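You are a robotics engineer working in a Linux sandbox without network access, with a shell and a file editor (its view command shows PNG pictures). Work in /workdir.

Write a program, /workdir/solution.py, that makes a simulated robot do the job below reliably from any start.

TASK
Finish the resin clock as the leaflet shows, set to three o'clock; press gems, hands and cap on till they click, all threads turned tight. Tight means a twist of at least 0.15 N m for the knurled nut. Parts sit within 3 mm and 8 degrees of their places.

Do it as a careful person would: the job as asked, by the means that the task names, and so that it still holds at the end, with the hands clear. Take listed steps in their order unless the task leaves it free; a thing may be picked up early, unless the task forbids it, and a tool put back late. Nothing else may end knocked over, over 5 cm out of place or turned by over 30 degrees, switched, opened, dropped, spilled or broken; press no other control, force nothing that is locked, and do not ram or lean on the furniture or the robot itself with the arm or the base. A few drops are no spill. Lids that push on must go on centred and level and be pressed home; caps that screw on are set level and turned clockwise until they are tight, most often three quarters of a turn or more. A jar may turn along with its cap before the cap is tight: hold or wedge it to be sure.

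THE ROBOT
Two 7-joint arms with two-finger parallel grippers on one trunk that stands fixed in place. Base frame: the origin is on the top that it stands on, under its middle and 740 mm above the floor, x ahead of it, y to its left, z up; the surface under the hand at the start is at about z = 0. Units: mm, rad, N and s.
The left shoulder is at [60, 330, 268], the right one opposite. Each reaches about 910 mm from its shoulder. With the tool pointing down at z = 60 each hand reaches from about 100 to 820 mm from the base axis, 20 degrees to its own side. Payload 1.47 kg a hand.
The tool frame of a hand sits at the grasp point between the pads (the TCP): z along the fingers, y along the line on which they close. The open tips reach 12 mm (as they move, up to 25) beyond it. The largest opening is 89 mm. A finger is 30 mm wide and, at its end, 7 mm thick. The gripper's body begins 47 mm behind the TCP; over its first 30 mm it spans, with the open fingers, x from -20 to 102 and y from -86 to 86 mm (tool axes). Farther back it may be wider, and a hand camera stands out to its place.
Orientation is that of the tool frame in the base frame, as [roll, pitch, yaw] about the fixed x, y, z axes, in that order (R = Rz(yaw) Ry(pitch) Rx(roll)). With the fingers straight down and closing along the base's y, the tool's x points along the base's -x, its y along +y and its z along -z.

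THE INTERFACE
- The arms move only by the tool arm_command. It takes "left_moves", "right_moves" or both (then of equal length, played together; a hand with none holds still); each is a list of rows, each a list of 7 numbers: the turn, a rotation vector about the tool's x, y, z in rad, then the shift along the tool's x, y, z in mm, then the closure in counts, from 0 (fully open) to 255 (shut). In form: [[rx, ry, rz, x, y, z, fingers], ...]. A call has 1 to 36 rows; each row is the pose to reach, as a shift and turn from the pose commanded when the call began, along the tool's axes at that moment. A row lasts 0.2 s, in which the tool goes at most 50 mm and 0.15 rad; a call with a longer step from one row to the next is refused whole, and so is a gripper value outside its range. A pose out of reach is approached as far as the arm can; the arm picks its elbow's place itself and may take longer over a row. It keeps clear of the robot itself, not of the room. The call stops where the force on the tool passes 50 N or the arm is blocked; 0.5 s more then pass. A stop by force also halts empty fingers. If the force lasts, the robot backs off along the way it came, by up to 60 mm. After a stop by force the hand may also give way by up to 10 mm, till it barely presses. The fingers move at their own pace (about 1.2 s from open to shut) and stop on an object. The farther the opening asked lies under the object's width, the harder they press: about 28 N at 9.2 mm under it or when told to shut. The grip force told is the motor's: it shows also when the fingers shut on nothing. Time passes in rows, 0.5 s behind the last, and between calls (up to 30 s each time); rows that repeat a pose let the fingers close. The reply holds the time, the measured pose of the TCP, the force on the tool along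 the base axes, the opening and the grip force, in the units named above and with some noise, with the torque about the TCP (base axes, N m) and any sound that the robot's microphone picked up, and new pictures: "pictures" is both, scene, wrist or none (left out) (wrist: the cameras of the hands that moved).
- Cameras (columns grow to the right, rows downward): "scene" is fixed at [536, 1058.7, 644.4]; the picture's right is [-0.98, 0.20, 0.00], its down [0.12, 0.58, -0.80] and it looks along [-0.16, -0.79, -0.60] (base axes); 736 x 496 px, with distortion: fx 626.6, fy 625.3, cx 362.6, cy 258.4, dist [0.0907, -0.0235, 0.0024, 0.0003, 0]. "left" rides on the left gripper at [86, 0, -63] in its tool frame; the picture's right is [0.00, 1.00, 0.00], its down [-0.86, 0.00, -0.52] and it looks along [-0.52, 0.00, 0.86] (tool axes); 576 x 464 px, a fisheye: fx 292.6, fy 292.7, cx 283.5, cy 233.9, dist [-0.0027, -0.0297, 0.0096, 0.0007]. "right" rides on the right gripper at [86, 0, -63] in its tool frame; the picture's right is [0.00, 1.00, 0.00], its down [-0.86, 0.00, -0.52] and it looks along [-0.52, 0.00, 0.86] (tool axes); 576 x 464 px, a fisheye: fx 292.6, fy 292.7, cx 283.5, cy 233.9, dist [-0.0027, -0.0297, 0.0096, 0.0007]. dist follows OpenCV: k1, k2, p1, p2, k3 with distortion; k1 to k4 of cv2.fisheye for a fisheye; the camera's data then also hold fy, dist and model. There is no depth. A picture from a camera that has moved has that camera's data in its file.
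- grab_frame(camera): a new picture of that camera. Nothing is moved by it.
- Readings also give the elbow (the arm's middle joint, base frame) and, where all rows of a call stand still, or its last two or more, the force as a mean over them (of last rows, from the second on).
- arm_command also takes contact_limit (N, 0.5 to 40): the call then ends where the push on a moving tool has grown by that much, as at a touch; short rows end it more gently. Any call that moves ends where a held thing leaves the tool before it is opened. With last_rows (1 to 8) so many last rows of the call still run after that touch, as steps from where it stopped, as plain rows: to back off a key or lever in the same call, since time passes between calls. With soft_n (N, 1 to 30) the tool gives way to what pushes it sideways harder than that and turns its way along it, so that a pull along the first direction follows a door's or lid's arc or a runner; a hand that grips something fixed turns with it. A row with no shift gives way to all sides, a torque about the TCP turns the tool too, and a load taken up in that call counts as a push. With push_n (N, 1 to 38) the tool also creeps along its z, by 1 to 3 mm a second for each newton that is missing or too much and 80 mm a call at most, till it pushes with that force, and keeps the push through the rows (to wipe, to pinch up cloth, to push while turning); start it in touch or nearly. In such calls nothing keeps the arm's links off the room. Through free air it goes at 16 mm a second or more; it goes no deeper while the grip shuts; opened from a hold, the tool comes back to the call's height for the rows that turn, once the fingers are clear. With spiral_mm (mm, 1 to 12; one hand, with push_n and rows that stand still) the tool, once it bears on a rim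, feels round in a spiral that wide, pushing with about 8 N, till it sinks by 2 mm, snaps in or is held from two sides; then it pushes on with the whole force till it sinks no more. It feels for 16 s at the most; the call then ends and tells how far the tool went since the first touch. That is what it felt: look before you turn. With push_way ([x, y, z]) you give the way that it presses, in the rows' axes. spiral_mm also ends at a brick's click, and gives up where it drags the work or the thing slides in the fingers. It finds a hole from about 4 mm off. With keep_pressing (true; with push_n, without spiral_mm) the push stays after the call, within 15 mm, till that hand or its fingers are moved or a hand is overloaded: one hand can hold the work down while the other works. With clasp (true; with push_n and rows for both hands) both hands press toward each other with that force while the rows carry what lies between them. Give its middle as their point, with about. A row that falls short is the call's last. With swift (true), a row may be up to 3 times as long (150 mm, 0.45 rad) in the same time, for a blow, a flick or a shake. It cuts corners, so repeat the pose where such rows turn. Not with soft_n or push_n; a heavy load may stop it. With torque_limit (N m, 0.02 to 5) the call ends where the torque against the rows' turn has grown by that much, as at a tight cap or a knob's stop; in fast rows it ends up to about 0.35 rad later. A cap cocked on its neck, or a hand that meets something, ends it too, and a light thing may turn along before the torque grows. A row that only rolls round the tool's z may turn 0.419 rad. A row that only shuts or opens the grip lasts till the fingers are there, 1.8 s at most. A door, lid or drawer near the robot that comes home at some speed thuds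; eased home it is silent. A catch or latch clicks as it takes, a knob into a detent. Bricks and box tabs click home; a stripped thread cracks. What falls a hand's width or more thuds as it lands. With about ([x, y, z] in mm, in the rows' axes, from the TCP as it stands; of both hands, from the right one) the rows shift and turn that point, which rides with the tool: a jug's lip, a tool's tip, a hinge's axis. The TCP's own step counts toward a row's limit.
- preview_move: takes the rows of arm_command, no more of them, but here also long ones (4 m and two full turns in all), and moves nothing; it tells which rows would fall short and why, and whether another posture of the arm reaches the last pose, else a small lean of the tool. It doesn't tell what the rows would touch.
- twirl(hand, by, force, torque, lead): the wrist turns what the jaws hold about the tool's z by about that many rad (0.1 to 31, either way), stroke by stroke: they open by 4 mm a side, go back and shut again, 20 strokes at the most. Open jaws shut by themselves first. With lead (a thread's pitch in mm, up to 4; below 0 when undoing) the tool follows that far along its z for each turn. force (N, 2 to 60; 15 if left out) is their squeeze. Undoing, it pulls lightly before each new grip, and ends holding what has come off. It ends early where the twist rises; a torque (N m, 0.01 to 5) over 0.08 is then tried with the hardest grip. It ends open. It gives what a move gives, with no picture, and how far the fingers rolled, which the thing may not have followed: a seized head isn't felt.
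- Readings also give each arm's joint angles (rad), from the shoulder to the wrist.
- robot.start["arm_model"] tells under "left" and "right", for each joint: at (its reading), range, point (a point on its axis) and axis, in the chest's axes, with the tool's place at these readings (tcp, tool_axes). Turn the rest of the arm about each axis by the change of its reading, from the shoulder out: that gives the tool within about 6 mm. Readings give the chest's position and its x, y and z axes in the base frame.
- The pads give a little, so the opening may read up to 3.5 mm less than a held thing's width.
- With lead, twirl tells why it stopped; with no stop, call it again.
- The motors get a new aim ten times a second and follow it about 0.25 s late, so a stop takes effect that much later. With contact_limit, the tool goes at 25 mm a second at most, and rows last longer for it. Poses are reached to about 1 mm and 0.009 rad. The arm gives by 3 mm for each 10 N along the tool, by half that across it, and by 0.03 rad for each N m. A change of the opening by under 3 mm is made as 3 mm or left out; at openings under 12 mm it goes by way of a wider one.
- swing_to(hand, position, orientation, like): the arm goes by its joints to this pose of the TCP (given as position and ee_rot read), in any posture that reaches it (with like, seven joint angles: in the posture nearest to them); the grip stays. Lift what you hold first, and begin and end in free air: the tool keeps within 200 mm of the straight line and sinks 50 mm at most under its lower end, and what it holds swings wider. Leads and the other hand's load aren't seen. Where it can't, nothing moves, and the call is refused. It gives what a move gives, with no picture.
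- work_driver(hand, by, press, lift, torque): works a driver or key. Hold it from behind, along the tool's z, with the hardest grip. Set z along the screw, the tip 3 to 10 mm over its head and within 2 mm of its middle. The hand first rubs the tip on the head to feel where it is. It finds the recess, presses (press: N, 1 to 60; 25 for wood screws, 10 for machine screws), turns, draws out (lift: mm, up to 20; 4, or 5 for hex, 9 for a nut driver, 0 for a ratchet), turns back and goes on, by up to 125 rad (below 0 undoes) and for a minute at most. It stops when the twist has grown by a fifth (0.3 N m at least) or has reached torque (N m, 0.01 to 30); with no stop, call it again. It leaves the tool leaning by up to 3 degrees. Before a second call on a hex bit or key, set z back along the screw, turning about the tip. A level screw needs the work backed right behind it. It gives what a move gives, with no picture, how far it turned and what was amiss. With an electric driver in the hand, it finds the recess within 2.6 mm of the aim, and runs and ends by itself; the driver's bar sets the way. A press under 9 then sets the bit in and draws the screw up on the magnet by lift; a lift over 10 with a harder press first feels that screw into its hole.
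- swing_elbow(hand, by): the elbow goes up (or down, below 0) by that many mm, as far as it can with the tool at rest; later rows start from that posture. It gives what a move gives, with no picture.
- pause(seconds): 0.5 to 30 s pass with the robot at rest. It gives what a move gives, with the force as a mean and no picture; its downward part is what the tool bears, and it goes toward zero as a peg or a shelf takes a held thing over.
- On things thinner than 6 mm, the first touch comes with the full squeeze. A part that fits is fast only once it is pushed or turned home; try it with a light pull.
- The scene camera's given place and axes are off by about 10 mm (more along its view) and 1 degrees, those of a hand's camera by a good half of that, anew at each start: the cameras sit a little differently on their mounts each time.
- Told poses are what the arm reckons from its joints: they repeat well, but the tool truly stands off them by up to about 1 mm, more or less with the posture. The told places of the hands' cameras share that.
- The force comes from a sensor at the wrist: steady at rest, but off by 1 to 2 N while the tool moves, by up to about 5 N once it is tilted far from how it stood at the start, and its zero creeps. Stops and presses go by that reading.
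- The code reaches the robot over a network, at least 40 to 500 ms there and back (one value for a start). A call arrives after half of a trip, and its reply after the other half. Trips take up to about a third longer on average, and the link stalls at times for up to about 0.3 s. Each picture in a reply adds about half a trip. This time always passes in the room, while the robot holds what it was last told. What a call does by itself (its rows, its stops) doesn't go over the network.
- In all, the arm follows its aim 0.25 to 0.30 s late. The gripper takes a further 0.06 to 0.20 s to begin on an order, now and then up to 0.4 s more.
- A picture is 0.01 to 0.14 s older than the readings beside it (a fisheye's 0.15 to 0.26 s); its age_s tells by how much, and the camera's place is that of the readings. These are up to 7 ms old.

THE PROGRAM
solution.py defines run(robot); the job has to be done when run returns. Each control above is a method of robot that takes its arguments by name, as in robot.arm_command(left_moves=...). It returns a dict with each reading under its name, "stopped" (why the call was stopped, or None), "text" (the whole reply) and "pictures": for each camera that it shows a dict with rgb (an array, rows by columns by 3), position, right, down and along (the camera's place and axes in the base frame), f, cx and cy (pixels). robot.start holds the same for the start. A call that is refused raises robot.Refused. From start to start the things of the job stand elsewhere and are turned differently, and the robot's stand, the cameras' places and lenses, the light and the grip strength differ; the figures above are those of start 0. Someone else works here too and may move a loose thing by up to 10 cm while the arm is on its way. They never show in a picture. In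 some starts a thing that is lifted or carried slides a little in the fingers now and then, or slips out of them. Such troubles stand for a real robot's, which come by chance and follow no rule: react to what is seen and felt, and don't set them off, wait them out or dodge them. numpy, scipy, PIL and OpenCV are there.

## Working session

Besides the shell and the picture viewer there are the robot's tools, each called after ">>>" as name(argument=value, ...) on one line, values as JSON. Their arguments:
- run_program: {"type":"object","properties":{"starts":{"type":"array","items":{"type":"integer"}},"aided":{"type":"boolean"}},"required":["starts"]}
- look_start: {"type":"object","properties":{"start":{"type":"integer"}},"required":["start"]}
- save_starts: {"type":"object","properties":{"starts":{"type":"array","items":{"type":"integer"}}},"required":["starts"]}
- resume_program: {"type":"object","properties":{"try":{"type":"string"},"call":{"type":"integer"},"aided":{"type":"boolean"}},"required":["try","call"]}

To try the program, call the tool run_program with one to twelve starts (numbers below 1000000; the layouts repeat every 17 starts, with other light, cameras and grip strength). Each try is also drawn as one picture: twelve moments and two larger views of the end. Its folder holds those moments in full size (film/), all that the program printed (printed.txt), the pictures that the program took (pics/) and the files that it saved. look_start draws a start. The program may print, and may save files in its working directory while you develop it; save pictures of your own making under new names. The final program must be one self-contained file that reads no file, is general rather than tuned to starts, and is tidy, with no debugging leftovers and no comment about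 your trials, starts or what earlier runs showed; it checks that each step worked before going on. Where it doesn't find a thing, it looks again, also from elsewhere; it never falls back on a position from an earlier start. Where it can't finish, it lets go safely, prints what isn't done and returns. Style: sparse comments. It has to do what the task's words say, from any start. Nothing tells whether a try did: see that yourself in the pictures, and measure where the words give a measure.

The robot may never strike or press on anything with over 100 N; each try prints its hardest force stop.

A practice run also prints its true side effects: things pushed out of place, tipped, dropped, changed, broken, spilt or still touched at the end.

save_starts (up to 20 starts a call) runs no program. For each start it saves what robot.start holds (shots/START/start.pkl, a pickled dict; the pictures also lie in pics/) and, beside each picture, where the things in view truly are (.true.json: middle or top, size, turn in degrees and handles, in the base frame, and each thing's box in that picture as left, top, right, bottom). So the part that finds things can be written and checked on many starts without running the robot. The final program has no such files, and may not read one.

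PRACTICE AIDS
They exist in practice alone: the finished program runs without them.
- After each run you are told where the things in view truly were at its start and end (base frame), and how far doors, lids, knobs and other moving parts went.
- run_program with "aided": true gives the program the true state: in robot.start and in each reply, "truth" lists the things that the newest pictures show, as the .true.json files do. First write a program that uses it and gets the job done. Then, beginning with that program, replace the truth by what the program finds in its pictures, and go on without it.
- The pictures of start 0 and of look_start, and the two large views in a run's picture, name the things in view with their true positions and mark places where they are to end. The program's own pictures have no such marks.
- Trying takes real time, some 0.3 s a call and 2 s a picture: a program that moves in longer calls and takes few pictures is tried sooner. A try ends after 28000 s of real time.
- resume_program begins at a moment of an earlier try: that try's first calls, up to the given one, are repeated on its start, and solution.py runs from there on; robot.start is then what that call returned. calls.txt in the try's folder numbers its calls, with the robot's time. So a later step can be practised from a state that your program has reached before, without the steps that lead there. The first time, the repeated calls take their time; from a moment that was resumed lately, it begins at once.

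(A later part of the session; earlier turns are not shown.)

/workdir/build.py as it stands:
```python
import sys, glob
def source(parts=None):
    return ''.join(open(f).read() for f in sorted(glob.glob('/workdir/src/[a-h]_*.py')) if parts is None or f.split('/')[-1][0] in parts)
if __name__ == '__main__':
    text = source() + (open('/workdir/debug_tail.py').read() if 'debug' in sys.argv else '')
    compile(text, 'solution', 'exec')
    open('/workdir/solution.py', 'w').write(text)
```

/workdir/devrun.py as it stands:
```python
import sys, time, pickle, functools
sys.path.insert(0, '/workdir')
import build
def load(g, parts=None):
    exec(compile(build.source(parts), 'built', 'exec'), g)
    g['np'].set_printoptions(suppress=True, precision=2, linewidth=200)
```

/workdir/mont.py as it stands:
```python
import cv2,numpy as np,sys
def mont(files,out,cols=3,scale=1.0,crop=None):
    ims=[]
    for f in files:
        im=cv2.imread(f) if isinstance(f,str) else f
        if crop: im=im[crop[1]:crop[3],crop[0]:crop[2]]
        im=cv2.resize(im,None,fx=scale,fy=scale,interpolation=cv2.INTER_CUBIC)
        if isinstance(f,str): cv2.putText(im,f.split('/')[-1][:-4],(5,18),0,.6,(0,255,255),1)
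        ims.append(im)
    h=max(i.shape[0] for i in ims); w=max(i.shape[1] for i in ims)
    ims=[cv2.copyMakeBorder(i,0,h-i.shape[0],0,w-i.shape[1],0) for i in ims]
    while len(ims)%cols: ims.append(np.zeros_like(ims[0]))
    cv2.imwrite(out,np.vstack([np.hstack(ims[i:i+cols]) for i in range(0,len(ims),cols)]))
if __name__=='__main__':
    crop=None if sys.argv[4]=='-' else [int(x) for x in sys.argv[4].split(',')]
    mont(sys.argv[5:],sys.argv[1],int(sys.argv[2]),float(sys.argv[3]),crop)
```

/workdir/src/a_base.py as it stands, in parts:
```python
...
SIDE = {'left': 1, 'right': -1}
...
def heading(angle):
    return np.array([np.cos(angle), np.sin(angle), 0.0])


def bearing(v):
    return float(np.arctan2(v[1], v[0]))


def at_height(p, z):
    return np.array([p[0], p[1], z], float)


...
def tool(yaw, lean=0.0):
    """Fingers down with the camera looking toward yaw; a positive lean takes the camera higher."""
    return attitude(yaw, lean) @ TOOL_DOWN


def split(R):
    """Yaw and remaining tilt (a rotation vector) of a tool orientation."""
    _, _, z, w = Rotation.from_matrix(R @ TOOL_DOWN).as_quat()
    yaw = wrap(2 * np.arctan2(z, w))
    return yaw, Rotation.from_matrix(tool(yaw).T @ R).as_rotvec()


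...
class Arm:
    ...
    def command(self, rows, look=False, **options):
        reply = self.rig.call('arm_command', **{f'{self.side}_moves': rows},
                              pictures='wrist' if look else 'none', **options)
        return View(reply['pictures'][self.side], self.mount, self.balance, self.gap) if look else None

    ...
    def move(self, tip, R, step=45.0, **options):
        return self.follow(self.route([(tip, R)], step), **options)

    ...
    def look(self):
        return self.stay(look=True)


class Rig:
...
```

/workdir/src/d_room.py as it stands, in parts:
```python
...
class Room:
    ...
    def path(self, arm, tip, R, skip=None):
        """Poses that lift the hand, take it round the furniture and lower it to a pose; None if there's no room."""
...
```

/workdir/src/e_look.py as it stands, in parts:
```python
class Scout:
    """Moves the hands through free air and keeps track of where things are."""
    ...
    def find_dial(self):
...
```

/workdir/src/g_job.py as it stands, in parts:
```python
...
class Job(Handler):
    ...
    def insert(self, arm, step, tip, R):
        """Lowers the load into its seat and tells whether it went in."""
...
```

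```bash
cd /workdir; cat runs/022_start12/log.txt | cut -c1-220; sed -n '1,12p' runs/022_start16/log.txt | cut -c1-200; echo ...; awk '/> fetch/{n++} n==1' runs/022_start16/log.txt | cut -c1-200; echo ...; tail -50 runs/022_start16/log.txt | cut -c1-220
```

```text
. #1 2 l   [457.8 -57.4 320.1] F [ 0.   0.3 -0.1] g 88.7
. #2 3 r   [ 414.6 -489.7  320.5] F [-0.1 -0.3  0.2] g 88.7
> survey #2 
  > park #2 l
    . #3 5 l   [345.9  51.8 430.7] F [-0.1  0.1  0.2] g 88.7 stopped in row 8 (left hand): the arm was blocked; the commanded pose is now the measured one
    . #4 6 l   [334.9  53.6 430. ] F [-0.1  0.4 -0.2] g 88.7 stopped in row 3 (left hand): the arm was blocked; the commanded pose is now the measured one
    . #5 8 l   [319.9  71.5 430.1] F [0.1 0.1 0.1] g 88.7 stopped in row 4 (left hand): the arm was blocked; the commanded pose is now the measured one
    . #6 9 l   [318.8  78.6 429.8] F [ 0.  -0.2  0.1] g 88.7 stopped in row 3 (left hand): the arm was blocked; the commanded pose is now the measured one
    . #7 10 l   [311.8  82.5 428.9] F [ 0.2 -0.1  0.2] g 88.7 stopped in row 4 (left hand): the arm was blocked; the commanded pose is now the measured one
    . #8 11 l   [308.1  80.7 428.5] F [0.3 0.2 0.2] g 88.7 stopped in row 3 (left hand): the arm was blocked; the commanded pose is now the measured one
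    . #9 13 l   [306.7  85.5 428.1] F [-0.1  0.1  0.1] g 88.7 stopped in row 4 (left hand): the arm was blocked (forearm on something outside); the commanded pose is now the measured one
    . #10 14 l   [277.1  87.2 427.8] F [0.4 0.3 0.6] g 88.7 stopped in row 4 (left hand): the arm was blocked; the commanded pose is now the measured one
    . #11 15 l   [265.8  87.2 428.5] F [0.1 0.1 0. ] g 88.7 stopped in row 5 (left hand): the arm was blocked (forearm on something outside); the commanded pose is now the measured one
    . #12 17 l   [265.   93.  429.5] F [ 0.1 -0.1  0. ] g 88.7 stopped in row 6 (left hand): the arm was blocked (forearm on something outside); the commanded pose is now the measured one
    . #13 18 l   [257.5  92.7 429.8] F [0.3 0.1 0.1] g 88.7 stopped in row 4 (left hand): the arm was blocked (forearm on something outside); the commanded pose is now the measured one
. #1 1 l   [386.8 -57.3 319.6] F [0.  0.1 0.1] g 88.9
. #2 2 r   [ 325.4 -436.8  320.1] F [0.2 0.1 0.3] g 88.9
> survey #2 
  > park #2 l
    . #3 8 l   [281.7 473.8 499.5] F [0.1 0.  0. ] g 88.9
    . #4 10 l   [106.8 596.5 500.7] F [ 0.1 -0.1  0.2] g 88.9
    . #5 11 l swing_elbow {'by': 200} [107.7 596.  501.1] F [-0.1  0.2  0.2] g 88.9
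  < park None [8s]
  > calibrate #5 r
    . #6 14 r   [ 354.6 -269.7  280.3] F [ 0.1 -0.2  0. ] g 88.9
    . #7 15 r  {'pictures': 'wrist'} [ 354.6 -270.1  280.4] F [ 0.1 -0.1 -0.1] g 88.9
    . #8 17 r   [ 355.1 -340.2  140. ] F [-0.2 -0.1  0.4] g 88.9
...
> fetch #39 black gem at 12
  > park #39 l
  < park None [103s]
  > examine #39 r <black gem [ 155.2 -248.5   12.5] yaw 0 tilt 0 fl 0 m 0.80 s 236 mg 554>
    . #40 122 r   [ 170.7 -243.4   64.9] F [-0.2 -0.2 -0.1] g 88.9
    . #41 123 r  {'pictures': 'wrist'} [ 170.6 -243.5   64.9] F [-0.3  0.  -0.3] g 88.9
    . #42 128 r   [ 162.3 -233.7   64.9] F [-0.2  0.1  0. ] g 88.9
    . #43 128 r  {'pictures': 'wrist'} [ 162.4 -233.4   65.3] F [-0.4 -0.1 -0.1] g 88.9
  < examine <black gem [ 155.2 -247.8   12.5] yaw 0 tilt 0 fl 0 m 0.92 s 371 mg 54> [128s]
     truth [('black gem', [155.0, -248.0, 11.0], -100.0, 0)]
  > choose #43 r 
  < choose <grip black gem yaw 0 lean 0.40 swing 0.00 depth 2.0 tip [ 154.4 -247.8   10.7] open 34> [129s]
  > take #43 r <grip black gem yaw 0 lean 0.40 swing 0.00 depth 2.0 tip [ 154.4 -247.8   10.7] open 34>
    . #44 136 r   [ 306.5 -126.4  109.8] F [-0.2  0.1 -0.1] g 34.1
    . #45 139 r   [ 175.2 -247.9   62. ] F [-0.6 -0.6 -0.2] g 34.1
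    . #46 140 r  {'pictures': 'wrist'} [ 175.5 -247.9   61.9] F [-0.2 -0.6 -0.2] g 34.1
    . #47 142 r  {'contact_limit': 8} [ 161.4 -247.7   25.2] F [-0.1 -0.5 -0.3] g 34.1
    . #48 145 r  {'contact_limit': 5} [ 154.7 -247.6   10.9] F [-0.1 -0.3 -0.3] g 34.1
    . #49 147 r   [ 154.8 -247.6   10.9] F [ 0.  -0.4 -0.3] g 21.6
    . #50 148 r   [ 154.5 -248.    35.7] F [-0.2 -0.2 -0.4] g 21.6
  < take True [144s]
< fetch r [144s]
> mount #50 r black gem at 12
  > find_hole #50 r 12 
    . #51 154 r   [ 328.5 -154.8  109.8] F [-0.3 -0.2 -0.4] g 21.6
    . #52 156 r   [ 425.4 -277.7   75.2] F [-0.4 -0.2 -0.2] g 21.6
    . #53 157 r  {'pictures': 'wrist'} [ 425.  -277.5   75.2] F [-0.3 -0.5 -0.2] g 21.6
  < find_hole [ 454.9 -270.1   32. ] [154s]
  > insert #53 r black gem at 12 [ 455.7 -269.9   34.9] 
    . #54 159 r   [ 455.9 -269.7   55.1] F [-0.5 -0.6 -0.2] g 21.6
    . #55 160 r   [ 455.1 -270.3   47. ] F [-0.2 -0.6 -0.8] g 21.6
    . #56 161 r   [ 455.6 -269.8   46.5] F [ 0.  -0.3 -0.6] g 21.6
    . #57 162 r  {'contact_limit': 4.0} [ 456.5 -269.7   41.5] F [-0.4 -0.4 -0.3] g 21.6 TOUCH
    . #58 180 r  {'push_n': 14, 'spiral_mm': 4} [ 453.9 -273.3   38.2] F [6.3 5.8 7.3] g 21.6 the right tool went since the first touch: [-2.9, -2.9, 0.2]
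  < insert True [186s]
  . #59 182 r   [ 454.1 -273.2   38.1] F [-0.4 -0.4 -0.5] g 33.7
  . #60 183 r   [ 435.2 -280.6   57.8] F [-0.2  0.  -0.6] g 33.7
  > press #60 r black gem at 12 [ 453.1 -273.5   39.9]
    . #61 186 r   [ 454.  -273.6   57.3] F [ 0.  -0.6 -0.6] g 0.0
    . #62 186 r   [ 452.3 -273.3   57.5] F [ 0.1 -0.4 -0.7] g 0.0
    . #63 187 r   [ 453.8 -273.5   56.4] F [ 0.  -0.4 -0.7] g 0.0
    . #64 188 r   [ 453.  -274.3   57.2] F [-0.2 -0.6 -0.5] g 0.0
    . #65 189 r   [ 453.1 -272.4   57. ] F [ 0.1 -0.5 -0.6] g 0.0
    . #66 190 r   [ 453.1 -274.    57.2] F [ 0.2 -0.1 -0.6] g 0.0
    . #67 193 r  {'contact_limit': 4.0} [ 453.3 -273.3   45.5] F [ 0.1 -0.6  0.3] g 0.0 TOUCH
    . #68 194 r  {'push_n': 14} [ 453.4 -273.3   44.3] F [-4.5 -0.4 12.1] g 0.0 heard: snap
    . #69 196 r   [ 452.7 -273.4   48.8] F [-0.2 -0.1 -0.7] g 0.0
    . #70 197 r   [ 452.8 -273.5   48.8] F [-0.3  0.  -0.6] g 29.9
    . #71 199 r   [ 453.  -272.8   78.6] F [ 0.  -0.4 -0.7] g 29.9
  < press True [202s]
< mount True [202s]
...
  . #321 759 r   [ 442.1 -223.8   34.3] F [ 0.6 -0.5 -1.6] g 29.7
  . #322 760 r   [ 441.4 -224.6   64.2] F [ 0.6  0.  -1.8] g 29.7
< mount True [739s]
> fetch #322 green gem at 7
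  > park #322 l
  < park None [739s]
  > examine #322 r <green gem [ 112.7 -251.8   12.5] yaw 0 tilt 0 fl 0 m 0.86 s 495 mg inf>
    . #323 766 r   [ 322.4 -147.1  110.2] F [ 0.1 -0.1 -2. ] g 88.4
    . #324 770 r   [ 145.4 -252.3   65.7] F [ 0.5 -0.3 -1.7] g 88.4 right hand out of reach, approached as far as the arm can: row 19 (row 19: the arm would meet the robot's body; short by 7.0 mm and 0.0 rad)
    . #325 771 r swing_elbow {'by': 200} [ 145.4 -252.1   65.6] F [ 0.5 -0.2 -1.8] g 88.4
    . #326 773 r   [ 145.3 -251.8   65.6] F [ 0.3 -0.5 -1.7] g 88.4 right hand out of reach, approached as far as the arm can: row 4 (row 4: the arm would meet the robot's body; short by 7.0 mm and 0.0 rad)
    . #327 774 r swing_elbow {'by': 200} [ 145.2 -251.5   65.8] F [ 0.5 -0.4 -1.8] g 88.4
    . #328 779 r   [249.7  -0.8 110.8] F [ 0.1 -0.1 -1.6] g 88.4
    . #329 784 r   [250.    1.  109.9] F [ 0.4 -0.3 -1.8] g 88.4
    . #330 788 r   [ 112.1 -224.1   59.9] F [ 0.6 -0.2 -1.5] g 88.4
    . #331 789 r  {'pictures': 'wrist'} [ 112.1 -223.4   60.4] F [ 0.2 -0.1 -1.7] g 88.4
    . #332 792 r   [ 112.9 -223.4   59.3] F [ 0.5 -0.3 -1.6] g 88.4
    . #333 792 r  {'pictures': 'wrist'} [ 112.9 -223.2   59.6] F [ 0.5 -0.2 -1.5] g 88.4
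  < examine <green gem [ 113.4 -251.3    9.9] yaw 15 tilt 53 fl 0 m 0.91 s 332 mg 0> [768s]
     truth [('green gem', [113.0, -252.0, 11.0], -69.0, 0)]
  > choose #333 r 
  < choose None [774s]
  > choose #333 r 
  < choose None [777s]
  > park #333 r
    . #334 803 r   [ 299.8 -399.4  499.2] F [ 0.6 -0.2 -1.8] g 88.4
    . #335 808 r   [ 181.4 -525.   499.6] F [ 0.4 -0.4 -1.8] g 88.4
    . #336 812 r   [-113.1 -538.5  501.1] F [ 0.4 -0.2 -2. ] g 88.4
    . #337 813 r swing_elbow {'by': 200} [-113.1 -538.4  501. ] F [ 0.5 -0.1 -1.8] g 88.4
  < park None [788s]
  > calibrate #337 l
    . #338 818 l   [376.7 376.1 501. ] F [ 0.1 -0.1  0.4] g 88.9
    . #339 823 l   [367.1 299.1 469.1] F [0.2 0.2 0.4] g 88.9
    . #340 827 l   [ 310.1 -172.   279.6] F [0.  0.  0.4] g 88.9
    . #341 828 l  {'pictures': 'wrist'} [ 310.2 -171.6  279.9] F [0.  0.  0.5] g 88.9
    . #342 830 l   [ 310.  -240.4  139.7] F [-0.1  0.   0.3] g 88.9
    . #343 830 l  {'pictures': 'wrist'} [ 310.  -240.3  140.1] F [0.  0.1 0.4] g 88.9
    . #344 834 l   [ 311.  -100.5  140.2] F [0.  0.  0.6] g 88.9
    . #345 835 l  {'pictures': 'wrist'} [ 311.1 -100.7  140.1] F [0.  0.  0.6] g 88.9
    . #346 839 l   [ 309.8 -240.7  139.8] F [ 0.  -0.1  0.4] g 88.9
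    . #347 840 l  {'pictures': 'wrist'} [ 310.2 -241.5  139.6] F [-0.1  0.   0.1] g 88.9
    . #348 843 l   [ 310.9 -100.5  139.7] F [-0.1 -0.2  0.6] g 88.9
    . #349 844 l  {'pictures': 'wrist'} [ 311.  -100.6  139.8] F [-0.1 -0.1  0.4] g 88.9
    . #350 847 l   [ 310.5 -221.   190.4] F [-0.1  0.1  0.7] g 88.9
    . #351 848 l  {'pictures': 'wrist'} [ 310.5 -220.8  190.5] F [-0.4  0.   0.6] g 88.9
    . #352 851 l   [ 310.2 -171.5  109.3] F [-0.1 -0.1  0.4] g 88.9
    . #353 852 l  {'pictures': 'wrist'} [ 310.1 -171.5  109.3] F [-0.2 -0.1  0.3] g 88.9
    . #354 856 l   [ 310.2 -120.6  189.8] F [-0.1 -0.1  0.1] g 88.9
    . #355 856 l  {'pictures': 'wrist'} [ 309.8 -121.1  190.1] F [0.  0.  0.2] g 88.9
. #356 858 l   [ 310.1 -121.   200. ] F [ 0.2 -0.1  0.5] g 88.9
```

```bash
cd /workdir; grep -E "TOUCH|push_n|> insert|< find_hole" runs/022_start16/log.txt | cut -c1-190 | sed 's/the right tool went since the first touch//; s/contact_limit/cl/' ; ls runs/022_start12/film; python3 mont.py v/a.png 3 0.8 - runs/022_start12/film/{00,05,11}*.png runs/022_start12/pics/000_scene.png $(ls runs/022_start16/pics/*left.png | tail -8 | head -5)
```

```text
  < find_hole [ 454.9 -270.1   32. ] [154s]
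  > insert #53 r black gem at 12 [ 455.7 -269.9   34.9] 
    . #57 162 r  {'cl': 4.0} [ 456.5 -269.7   41.5] F [-0.4 -0.4 -0.3] g 21.6 TOUCH
    . #58 180 r  {'push_n': 14, 'spiral_mm': 4} [ 453.9 -273.3   38.2] F [6.3 5.8 7.3] g 21.6 : [-2.9, -2.9, 0.2]
    . #67 193 r  {'cl': 4.0} [ 453.3 -273.3   45.5] F [ 0.1 -0.6  0.3] g 0.0 TOUCH
    . #68 194 r  {'push_n': 14} [ 453.4 -273.3   44.3] F [-4.5 -0.4 12.1] g 0.0 heard: snap
  < find_hole [ 357.  -364.9   32. ] [237s]
  > insert #88 r black gem at 3 [ 357.5 -364.9   35.2] 
    . #91 246 r  {'cl': 4.0} [ 358.3 -365.2   36.5] F [-0.1 -0.4  0.6] g 22.0 TOUCH
    . #92 251 r  {'push_n': 14, 'spiral_mm': 4} [ 357.6 -364.6   35.5] F [ 0.  -0.1 -0.3] g 22.0 : [-0.5, 0.1, -1.1] heard: snap stopped in row 2 (ri
  < find_hole [ 264.7 -267.2   32. ] [291s]
  > insert #113 r black gem at 6 [ 265.2 -267.1   34.8] 
    . #119 308 r  {'cl': 4.0} [ 265.5 -267.1   35.7] F [-0.6 -0.6  0.4] g 22.0 TOUCH
    . #120 315 r  {'push_n': 14, 'spiral_mm': 4} [ 265.8 -270.3   35.7] F [-1.   0.2  0.2] g 22.0 : [0.8, -3.2, 0.3] stopped in row 2 (right hand): i
    . #128 326 r  {'cl': 4.0} [ 265.1 -270.2   45.6] F [ 0.1 -0.5 -0.2] g 0.0 TOUCH
    . #129 327 r  {'push_n': 14} [ 266.1 -270.6   44.3] F [-6.2 -2.3 12.5] g 0.0 heard: snap
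  < find_hole [ 361.3 -175.4   32. ] [367s]
  > insert #151 r black gem at 9 [ 360.9 -175.6   34.8] 
    . #158 390 r  {'cl': 4.0} [ 360.9 -175.    36.2] F [ 0.2 -0.2 -0.2] g 22.0 TOUCH
    . #159 399 r  {'push_n': 14, 'spiral_mm': 4} [ 360.1 -175.6   34.7] F [-1.   0.3 -0.4] g 22.0 : [-1.3, -1.4, -1.3] heard: snap stopped in row 2 (
  < find_hole [ 442.6 -318.1   32. ] [410s]
  > insert #176 r red gem at 1 [ 442.8 -318.1   34.8] 
    . #179 434 r  {'cl': 4.0} [ 443.1 -317.9   35.9] F [ 0.3 -0.2 -0.4] g 18.0 TOUCH
    . #180 444 r  {'push_n': 14, 'spiral_mm': 4} [ 441.5 -318.9   34.8] F [ 0.3  0.6 -1.2] g 18.0 : [-2.2, -0.7, -1.1] heard: snap stopped in row 2 (
  < find_hole [ 406.1 -353.1   32. ] [457s]
  > insert #195 r red gem at 2 [ 406.1 -353.1   34.4] 
    . #198 483 r  {'cl': 4.0} [ 406.1 -353.    35.7] F [ 0.  -0.3 -0.1] g 18.0 TOUCH
    . #199 501 r  {'push_n': 14, 'spiral_mm': 4} [ 405.4 -352.4   35.4] F [-0.4  1.3  8.8] g 18.0 : [-1.4, 0.4, -0.1]
    . #203 508 r  {'cl': 4.0} [ 406.  -351.8   45.7] F [ 0.1 -0.3  0.1] g 0.0 TOUCH
    . #204 510 r  {'push_n': 14} [ 406.4 -351.6   44.5] F [-4.4 -0.7 12.8] g 0.0 heard: snap
  < find_hole [ 311.  -351.1   32. ] [531s]
  > insert #221 r orange gem at 4 [ 311.1 -351.1   34.2] 
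    . #228 563 r  {'cl': 4.0} [ 311.3 -351.2   35.3] F [ 0.3 -0.2 -0.2] g 18.0 TOUCH
    . #229 571 r  {'push_n': 14, 'spiral_mm': 4} [ 312.1 -353.    35.6] F [-0.4  0.   1.1] g 18.0 : [0.6, -2.7, 0.3] stopped in row 2 (right hand): i
    . #238 582 r  {'cl': 4.0} [ 311.6 -352.8   45.7] F [ 0.4 -0.4 -0.6] g 0.0 TOUCH
    . #239 584 r  {'push_n': 14} [ 312.3 -353.1   44.4] F [-3.3  1.8 13.9] g 0.0 heard: snap
  < find_hole [ 277.7 -318.7   32. ] [599s]
  > insert #258 r orange gem at 5 [ 277.6 -318.7   35. ] 
    . #261 628 r  {'cl': 4.0} [ 278.6 -318.1   36.2] F [ 0.6  0.1 -0.4] g 18.0 TOUCH
    . #262 636 r  {'push_n': 14, 'spiral_mm': 4} [ 278.2 -319.    35. ] F [ 0.7  0.3 -0.5] g 18.0 : [-0.5, -1.3, -1.1] heard: snap stopped in row 2 (
  < find_hole [ 405.7 -187.1   32. ] [647s]
  > insert #277 r purple gem at 10 [ 405.7 -187.1   34.7] 
    . #280 674 r  {'cl': 4.0} [ 405.6 -186.9   36. ] F [ 0.8 -0.3 -0.8] g 18.0 TOUCH
    . #281 682 r  {'push_n': 14, 'spiral_mm': 4} [ 407.1 -188.7   36. ] F [-0.1 -0.5  0. ] g 18.0 : [0.5, -2.6, 0.0] stopped in row 2 (right hand): i
    . #290 694 r  {'cl': 4.0} [ 407.5 -188.4   45.6] F [ 0.4 -0.1 -1. ] g 0.0 TOUCH
    . #291 696 r  {'push_n': 14} [ 409.1 -187.5   44.6] F [-3.7 -1.4 13.4] g 0.0 heard: snap
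  < find_hole [ 442.7 -222.5   32. ] [713s]
  > insert #312 r purple gem at 11 [ 442.9 -222.6   34.3] 
    . #319 749 r  {'cl': 4.0} [ 443.5 -222.7   35.6] F [ 0.6 -0.2 -1.1] g 18.0 TOUCH
    . #320 758 r  {'push_n': 14, 'spiral_mm': 4} [ 442.1 -223.7   34.3] F [ 0.3  0.3 -0.8] g 18.0 : [-2.0, -1.4, -1.3] heard: snap stopped in row 2 (
00_0s.png
01_0s.png
02_6s.png
03_6s.png
04_6s.png
05_11s.png
06_11s.png
07_17s.png
08_17s.png
09_17s.png
10_18s.png
11_18s.png
```

View /workdir/v/a.png

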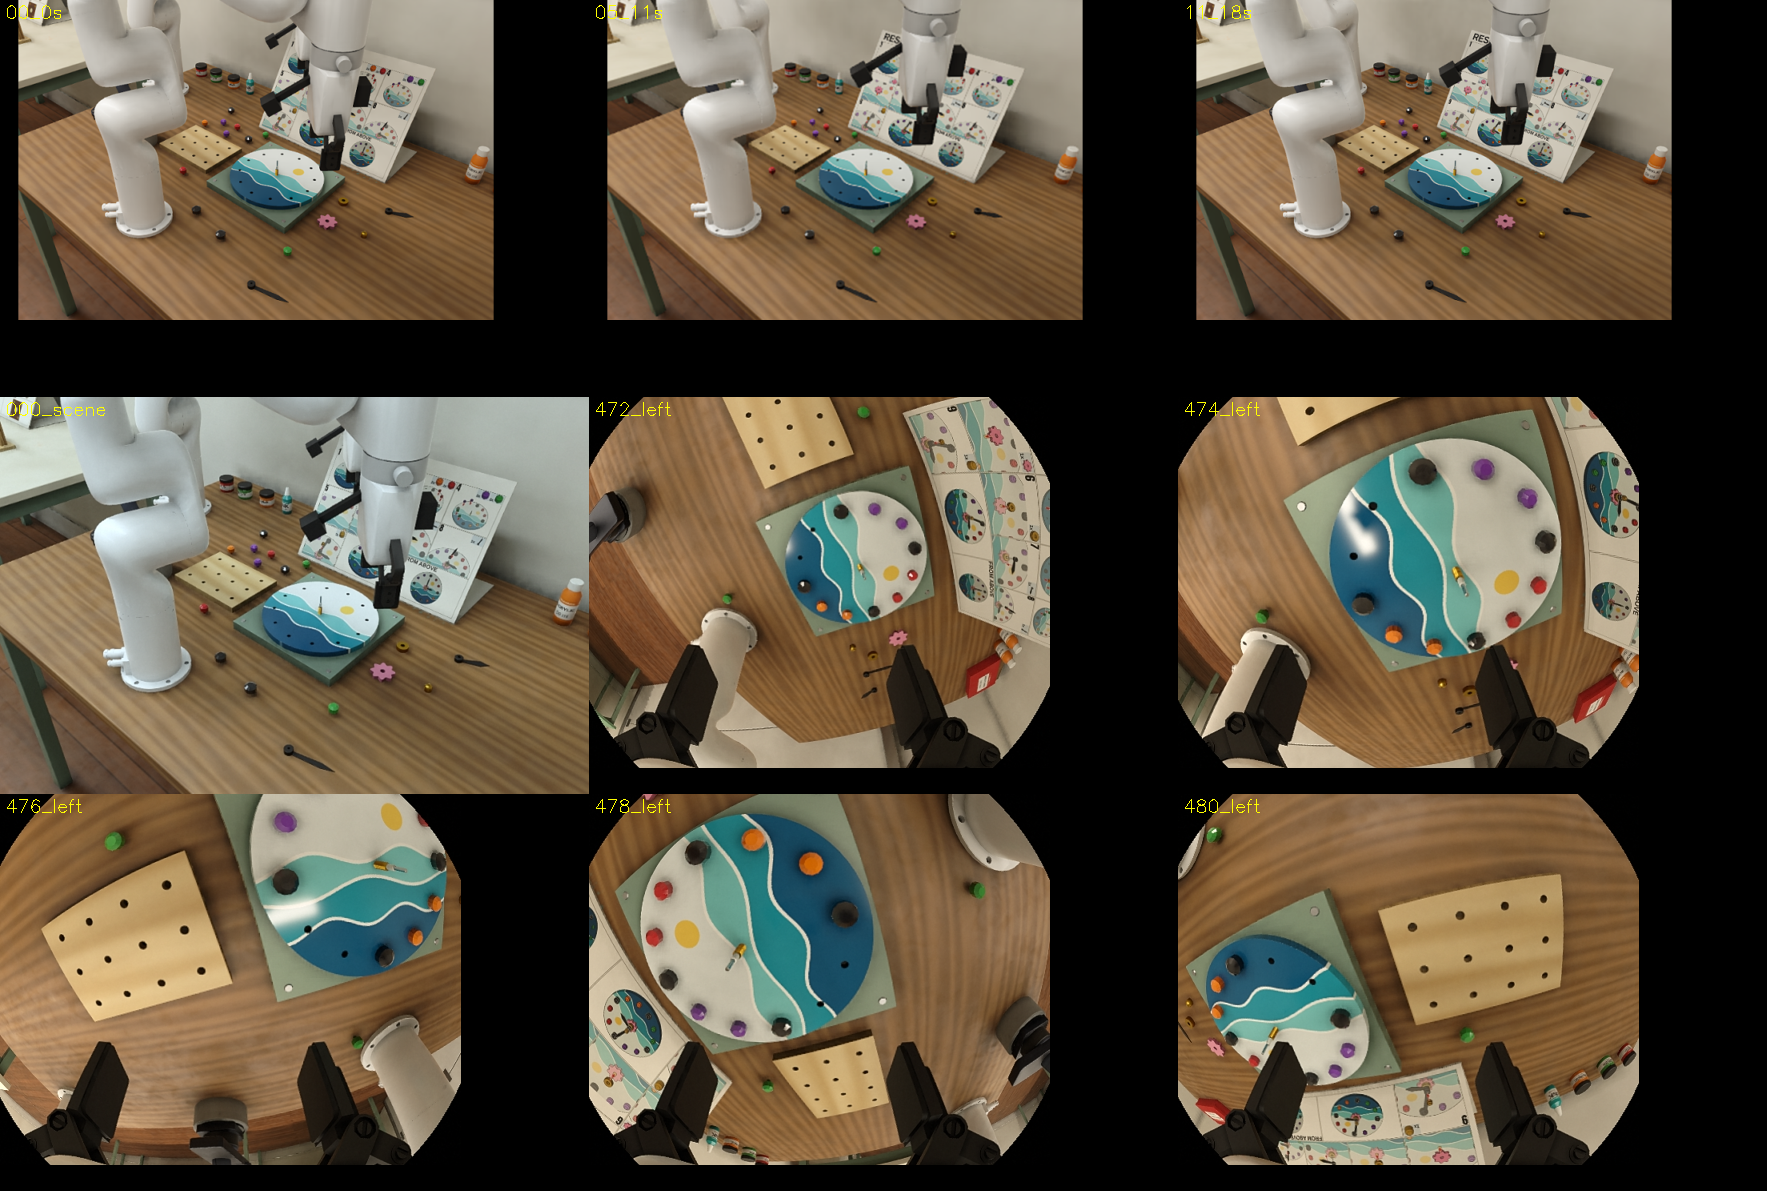

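```bash
cd /workdir; cat > solution.py <<'E'
import sys; sys.path.insert(0, '/workdir')
import devrun
devrun.load(globals(), 'abcde')
def run(robot):
    rig = Rig(robot); sc = Scout(rig); sc.find_dial()
    arm = rig.arms[0]; d = sc.room.dial
    out = bearing(d.centre - arm.shoulder)
    arm.move(at_height(arm.shoulder + 380*heading(out), 300), tool(out))
    for k,(a,lean) in enumerate(((0,-.7),(0,-1.3),(.5*-SIDE[arm.side],-1.3))):
        ok = arm.move(at_height(arm.shoulder + 440*heading(out+a), 340), tool(out+a+np.pi, -lean)); print(ok, arm.tip)
        if k: 
            R=arm.R
            for s in (1,2,3):
                rows=[[0,0,0.35*i*SIDE[arm.side],0,0,0,0] for i in (1,2,3)]
        arm.look()
    arm.move(at_height(arm.shoulder + 400*heading(out), 340), tool(out+np.pi, 0))
    arm.move(at_height(arm.shoulder + 470*heading(out), 400), tool(out+np.pi, 1.0)); 
    arm.move(at_height(arm.shoulder + 470*heading(out), 400), tool(out+np.pi, 1.6)); 
    for k in range(3):
        arm.command([[0,0,-.35*i*SIDE[arm.side],0,0,0,0] for i in (1,2,3)], look=True); print(rig.reply['text'][-200:].split('\n')[-1], arm.tip)
E
```

```text
(no output)
```

>>> run_program(starts=[12])

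```text
start 12: the program ran to its end; ended at 24 s after 15 calls; force stops 1, the hardest at 56 N; side effects: none; picture: runs/023_start12/film.png
truly, at the start (base frame, mm): pink rosette middle [477.0, -366.0, 4.0], turned 74.0 degrees; red gem middle [136.0, -163.0, 11.0], turned -23.0 degrees; red gem middle [284.0, 53.0, 11.0], turned -152.0 degrees; black gem middle [234.0, -403.0, 11.0], turned 77.0 degrees; orange gem middle [186.0, 80.0, 11.0], turned -149.0 degrees; black gem middle [268.0, 156.0, 11.0], turned 146.0 degrees; green gem middle [373.0, -458.0, 11.0], turned 15.0 degrees; green gem middle [366.0, 3.0, 11.0], turned 134.0 degrees; black gem middle [177.0, -320.0, 11.0], turned 7.0 degrees; purple gem middle [243.0, 83.0, 11.0], turned 133.0 degrees; purple gem middle [251.0, 15.0, 11.0], turned -2.0 degrees; black gem middle [315.0, -18.0, 11.0], turned -26.0 degrees; knurled nut middle [530.0, -298.0, 5.0], turned 158.0 degrees; hour hand middle [651.0, -342.0, 5.0], turned -19.0 degrees; minute hand middle [324.0, -553.0, 5.0], turned -121.0 degrees; spindle cap middle [549.0, -410.0, 7.0], turned -123.0 degrees
truly, at the end (base frame, mm): pink rosette middle [477.0, -366.0, 4.0], turned 74.0 degrees; red gem middle [136.0, -163.0, 11.0], turned -23.0 degrees; red gem middle [284.0, 53.0, 11.0], turned -152.0 degrees; black gem middle [234.0, -403.0, 11.0], turned 77.0 degrees; orange gem middle [186.0, 80.0, 11.0], turned -149.0 degrees; black gem middle [268.0, 156.0, 11.0], turned 146.0 degrees; green gem middle [373.0, -458.0, 11.0], turned 15.0 degrees; green gem middle [366.0, 3.0, 11.0], turned 134.0 degrees; black gem middle [177.0, -320.0, 11.0], turned 7.0 degrees; purple gem middle [243.0, 83.0, 11.0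], turned 133.0 degrees; purple gem middle [251.0, 15.0, 11.0], turned -2.0 degrees; black gem middle [315.0, -18.0, 11.0], turned -26.0 degrees; knurled nut middle [530.0, -298.0, 5.0], turned 158.0 degrees; hour hand middle [651.0, -342.0, 5.0], turned -19.0 degrees; minute hand middle [324.0, -553.0, 5.0], turned -121.0 degrees; spindle cap middle [549.0, -410.0, 7.0], turned -123.0 degrees
False [ 438.86 -204.12  313.02]
False [ 438.8  -203.96  313.02]
False [ 438.8  -203.96  313.02]
stops so far: 1, the hardest at 56 N [ 491.19 -164.23  405.48]
stops so far: 1, the hardest at 56 N [ 491.28 -163.73  405.67]
stops so far: 1, the hardest at 56 N [ 493.3  -166.14  399.16]
```

```bash
cd /workdir; ls; wc -l src/*; cat build.py; cat debug_tail.py
```

```text
__pycache__
ba.py
build.py
cam.py
collect.py
colours.pkl
data.py
debug_tail.py
dev.py
devrun.py
exp.py
mont.py
old_base.py
pics
runs
shots
solution.py
src
start0
t1.py
t2.py
t3.py
t4.py
truth.pkl
v
x13.npy
  299 src/a_base.py
   94 src/b_dial.py
  189 src/c_parts.py
  184 src/d_room.py
  142 src/e_look.py
  144 src/f_hand.py
  172 src/g_job.py
 1224 total
import sys, glob
def source(parts=None):
    return ''.join(open(f).read() for f in sorted(glob.glob('/workdir/src/[a-h]_*.py')) if parts is None or f.split('/')[-1][0] in parts)
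if __name__ == '__main__':
    text = source() + (open('/workdir/debug_tail.py').read() if 'debug' in sys.argv else '')
    compile(text, 'solution', 'exec')
    open('/workdir/solution.py', 'w').write(text)


# ---- development logging ----
import time as _time, pickle as _pickle, functools as _ft, traceback as _tb
np.set_printoptions(suppress=True, precision=1, linewidth=200)
_log = open('log.txt', 'w', buffering=1); _S = {'n': 0, 'depth': 0, 't0': _time.time(), 'cases': [], 'truth': []}
def _say(*a): print('  ' * _S['depth'] + ' '.join(str(x) for x in a), file=_log)
def _d(x):
    if isinstance(x, Part): return f'<{x.kind.name} {x.middle} yaw {np.degrees(x.yaw) % 360:.0f} tilt {np.degrees(x.tilt):.0f} fl {x.floor:.0f} m {x.match:.2f} s {x.score:.0f} mg {x.margin:.0f}>'
    if isinstance(x, Grip): return f'<grip {x.part.kind.name} yaw {np.degrees(split(x.R)[0]) % 360:.0f} lean {x.lean:.2f} swing {x.swing:.2f} depth {x.depth:.1f} tip {x.tip} open {x.opening}>'
    if isinstance(x, Arm): return x.side[0]
    if isinstance(x, Step): return x.name
    if isinstance(x, np.ndarray): return str(x) if x.ndim == 1 else ''
    if isinstance(x, (list, tuple)): return ' '.join(_d(y) for y in x)
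    return '' if isinstance(x, View) or hasattr(x, '__next__') else str(x)
def _wrap(cls, name):
    f = getattr(cls, name, None)
    if f is None: return
    @_ft.wraps(f)
    def g(self, *a, **k):
        _say(f'> {name} #{_S["n"]}', _d(a)); _S['depth'] += 1
        try: r = f(self, *a, **k)
        finally: _S['depth'] -= 1
        _say(f'< {name}', _d(r), f'[{_time.time() - _S["t0"]:.0f}s]')
        if name == 'survey':
            for p in self.room.parts: _say('   ', _d(p))
        if name in ('examine',) and r is not None:
            t = [t for t in _S['truth'] if apart(t['centre'], r.middle) < (45 if r.kind.bladed else 15)]
            _say('   truth', [(x['name'], x['centre'], x['yaw'], x['tilt']) for x in t])
        if name in ('recover', 'set_down', 'search', 'press', 'inspect') or name in ('take', 'mount', 'insert') and not r or name == 'survey' and _S['n'] > 120:
            _S.setdefault('events', []).append(name + ('' if r is None else '+' if r else '-'))
        return r
    setattr(cls, name, g)
for _n in 'survey calibrate park search examine choose take set_down recover fetch find_hole insert press tighten mount inspect'.split(): _wrap(Job, _n)
_call = Rig.call
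def _logged(self, name, **a):
    r = _call(self, name, **a); _S['n'] += 1
    if r.get('truth'): _S['truth'] = r['truth']
    for arm in self.arms:
        h = arm.side
        if h + '_moves' in a or a.get('hand') == h:
            o = {k: v for k, v in a.items() if k not in ('left_moves', 'right_moves', 'hand', 'push_way') and v != 'none'}
            extra = [l[:150] for l in r['text'].split('\n') if l.startswith(('heard', 'stopped')) or 'reach' in l or 'went since' in l or 'twist' in l or 'rolled' in l]
            extra = [l for l in extra if 'changed by as much' not in l] + ['TOUCH'] * any('changed by as much' in l for l in extra)
            _say(f". #{_S['n']} {r['t']:.0f}", h[0], name if name != 'arm_command' else '', o or '', arm.tip, 'F', arm.read('wrist_force'), 'g', arm.gap, *extra * (name != 'swing_elbow'))
    return r
Rig.call = _logged
_identify = identify
def identify(views, place, kinds, floors, upright=False):
    r = _identify(views, place, kinds, floors, upright)
    if not upright and len(kinds) == 1:
        _S['cases'].append(([(cv2.imencode('.png', v.rgb)[1], {k: x for k, x in v.picture.items() if k != 'rgb'}, v.p, v.R, v.balance, v.gap) for v in views], place, kinds[0].name, floors, _S['truth']))
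    return r
_run = run
def run(robot):
    try: _run(robot)
    except Exception: print(_tb.format_exc()[-900:])
    print('events', ' '.join(_S.get('events', [])), f'calls {_S["n"]} {_time.time() - _S["t0"]:.0f}s')
    if robot.start.get('truth'): _pickle.dump(_S['cases'], open('cases.pkl', 'wb'))
```

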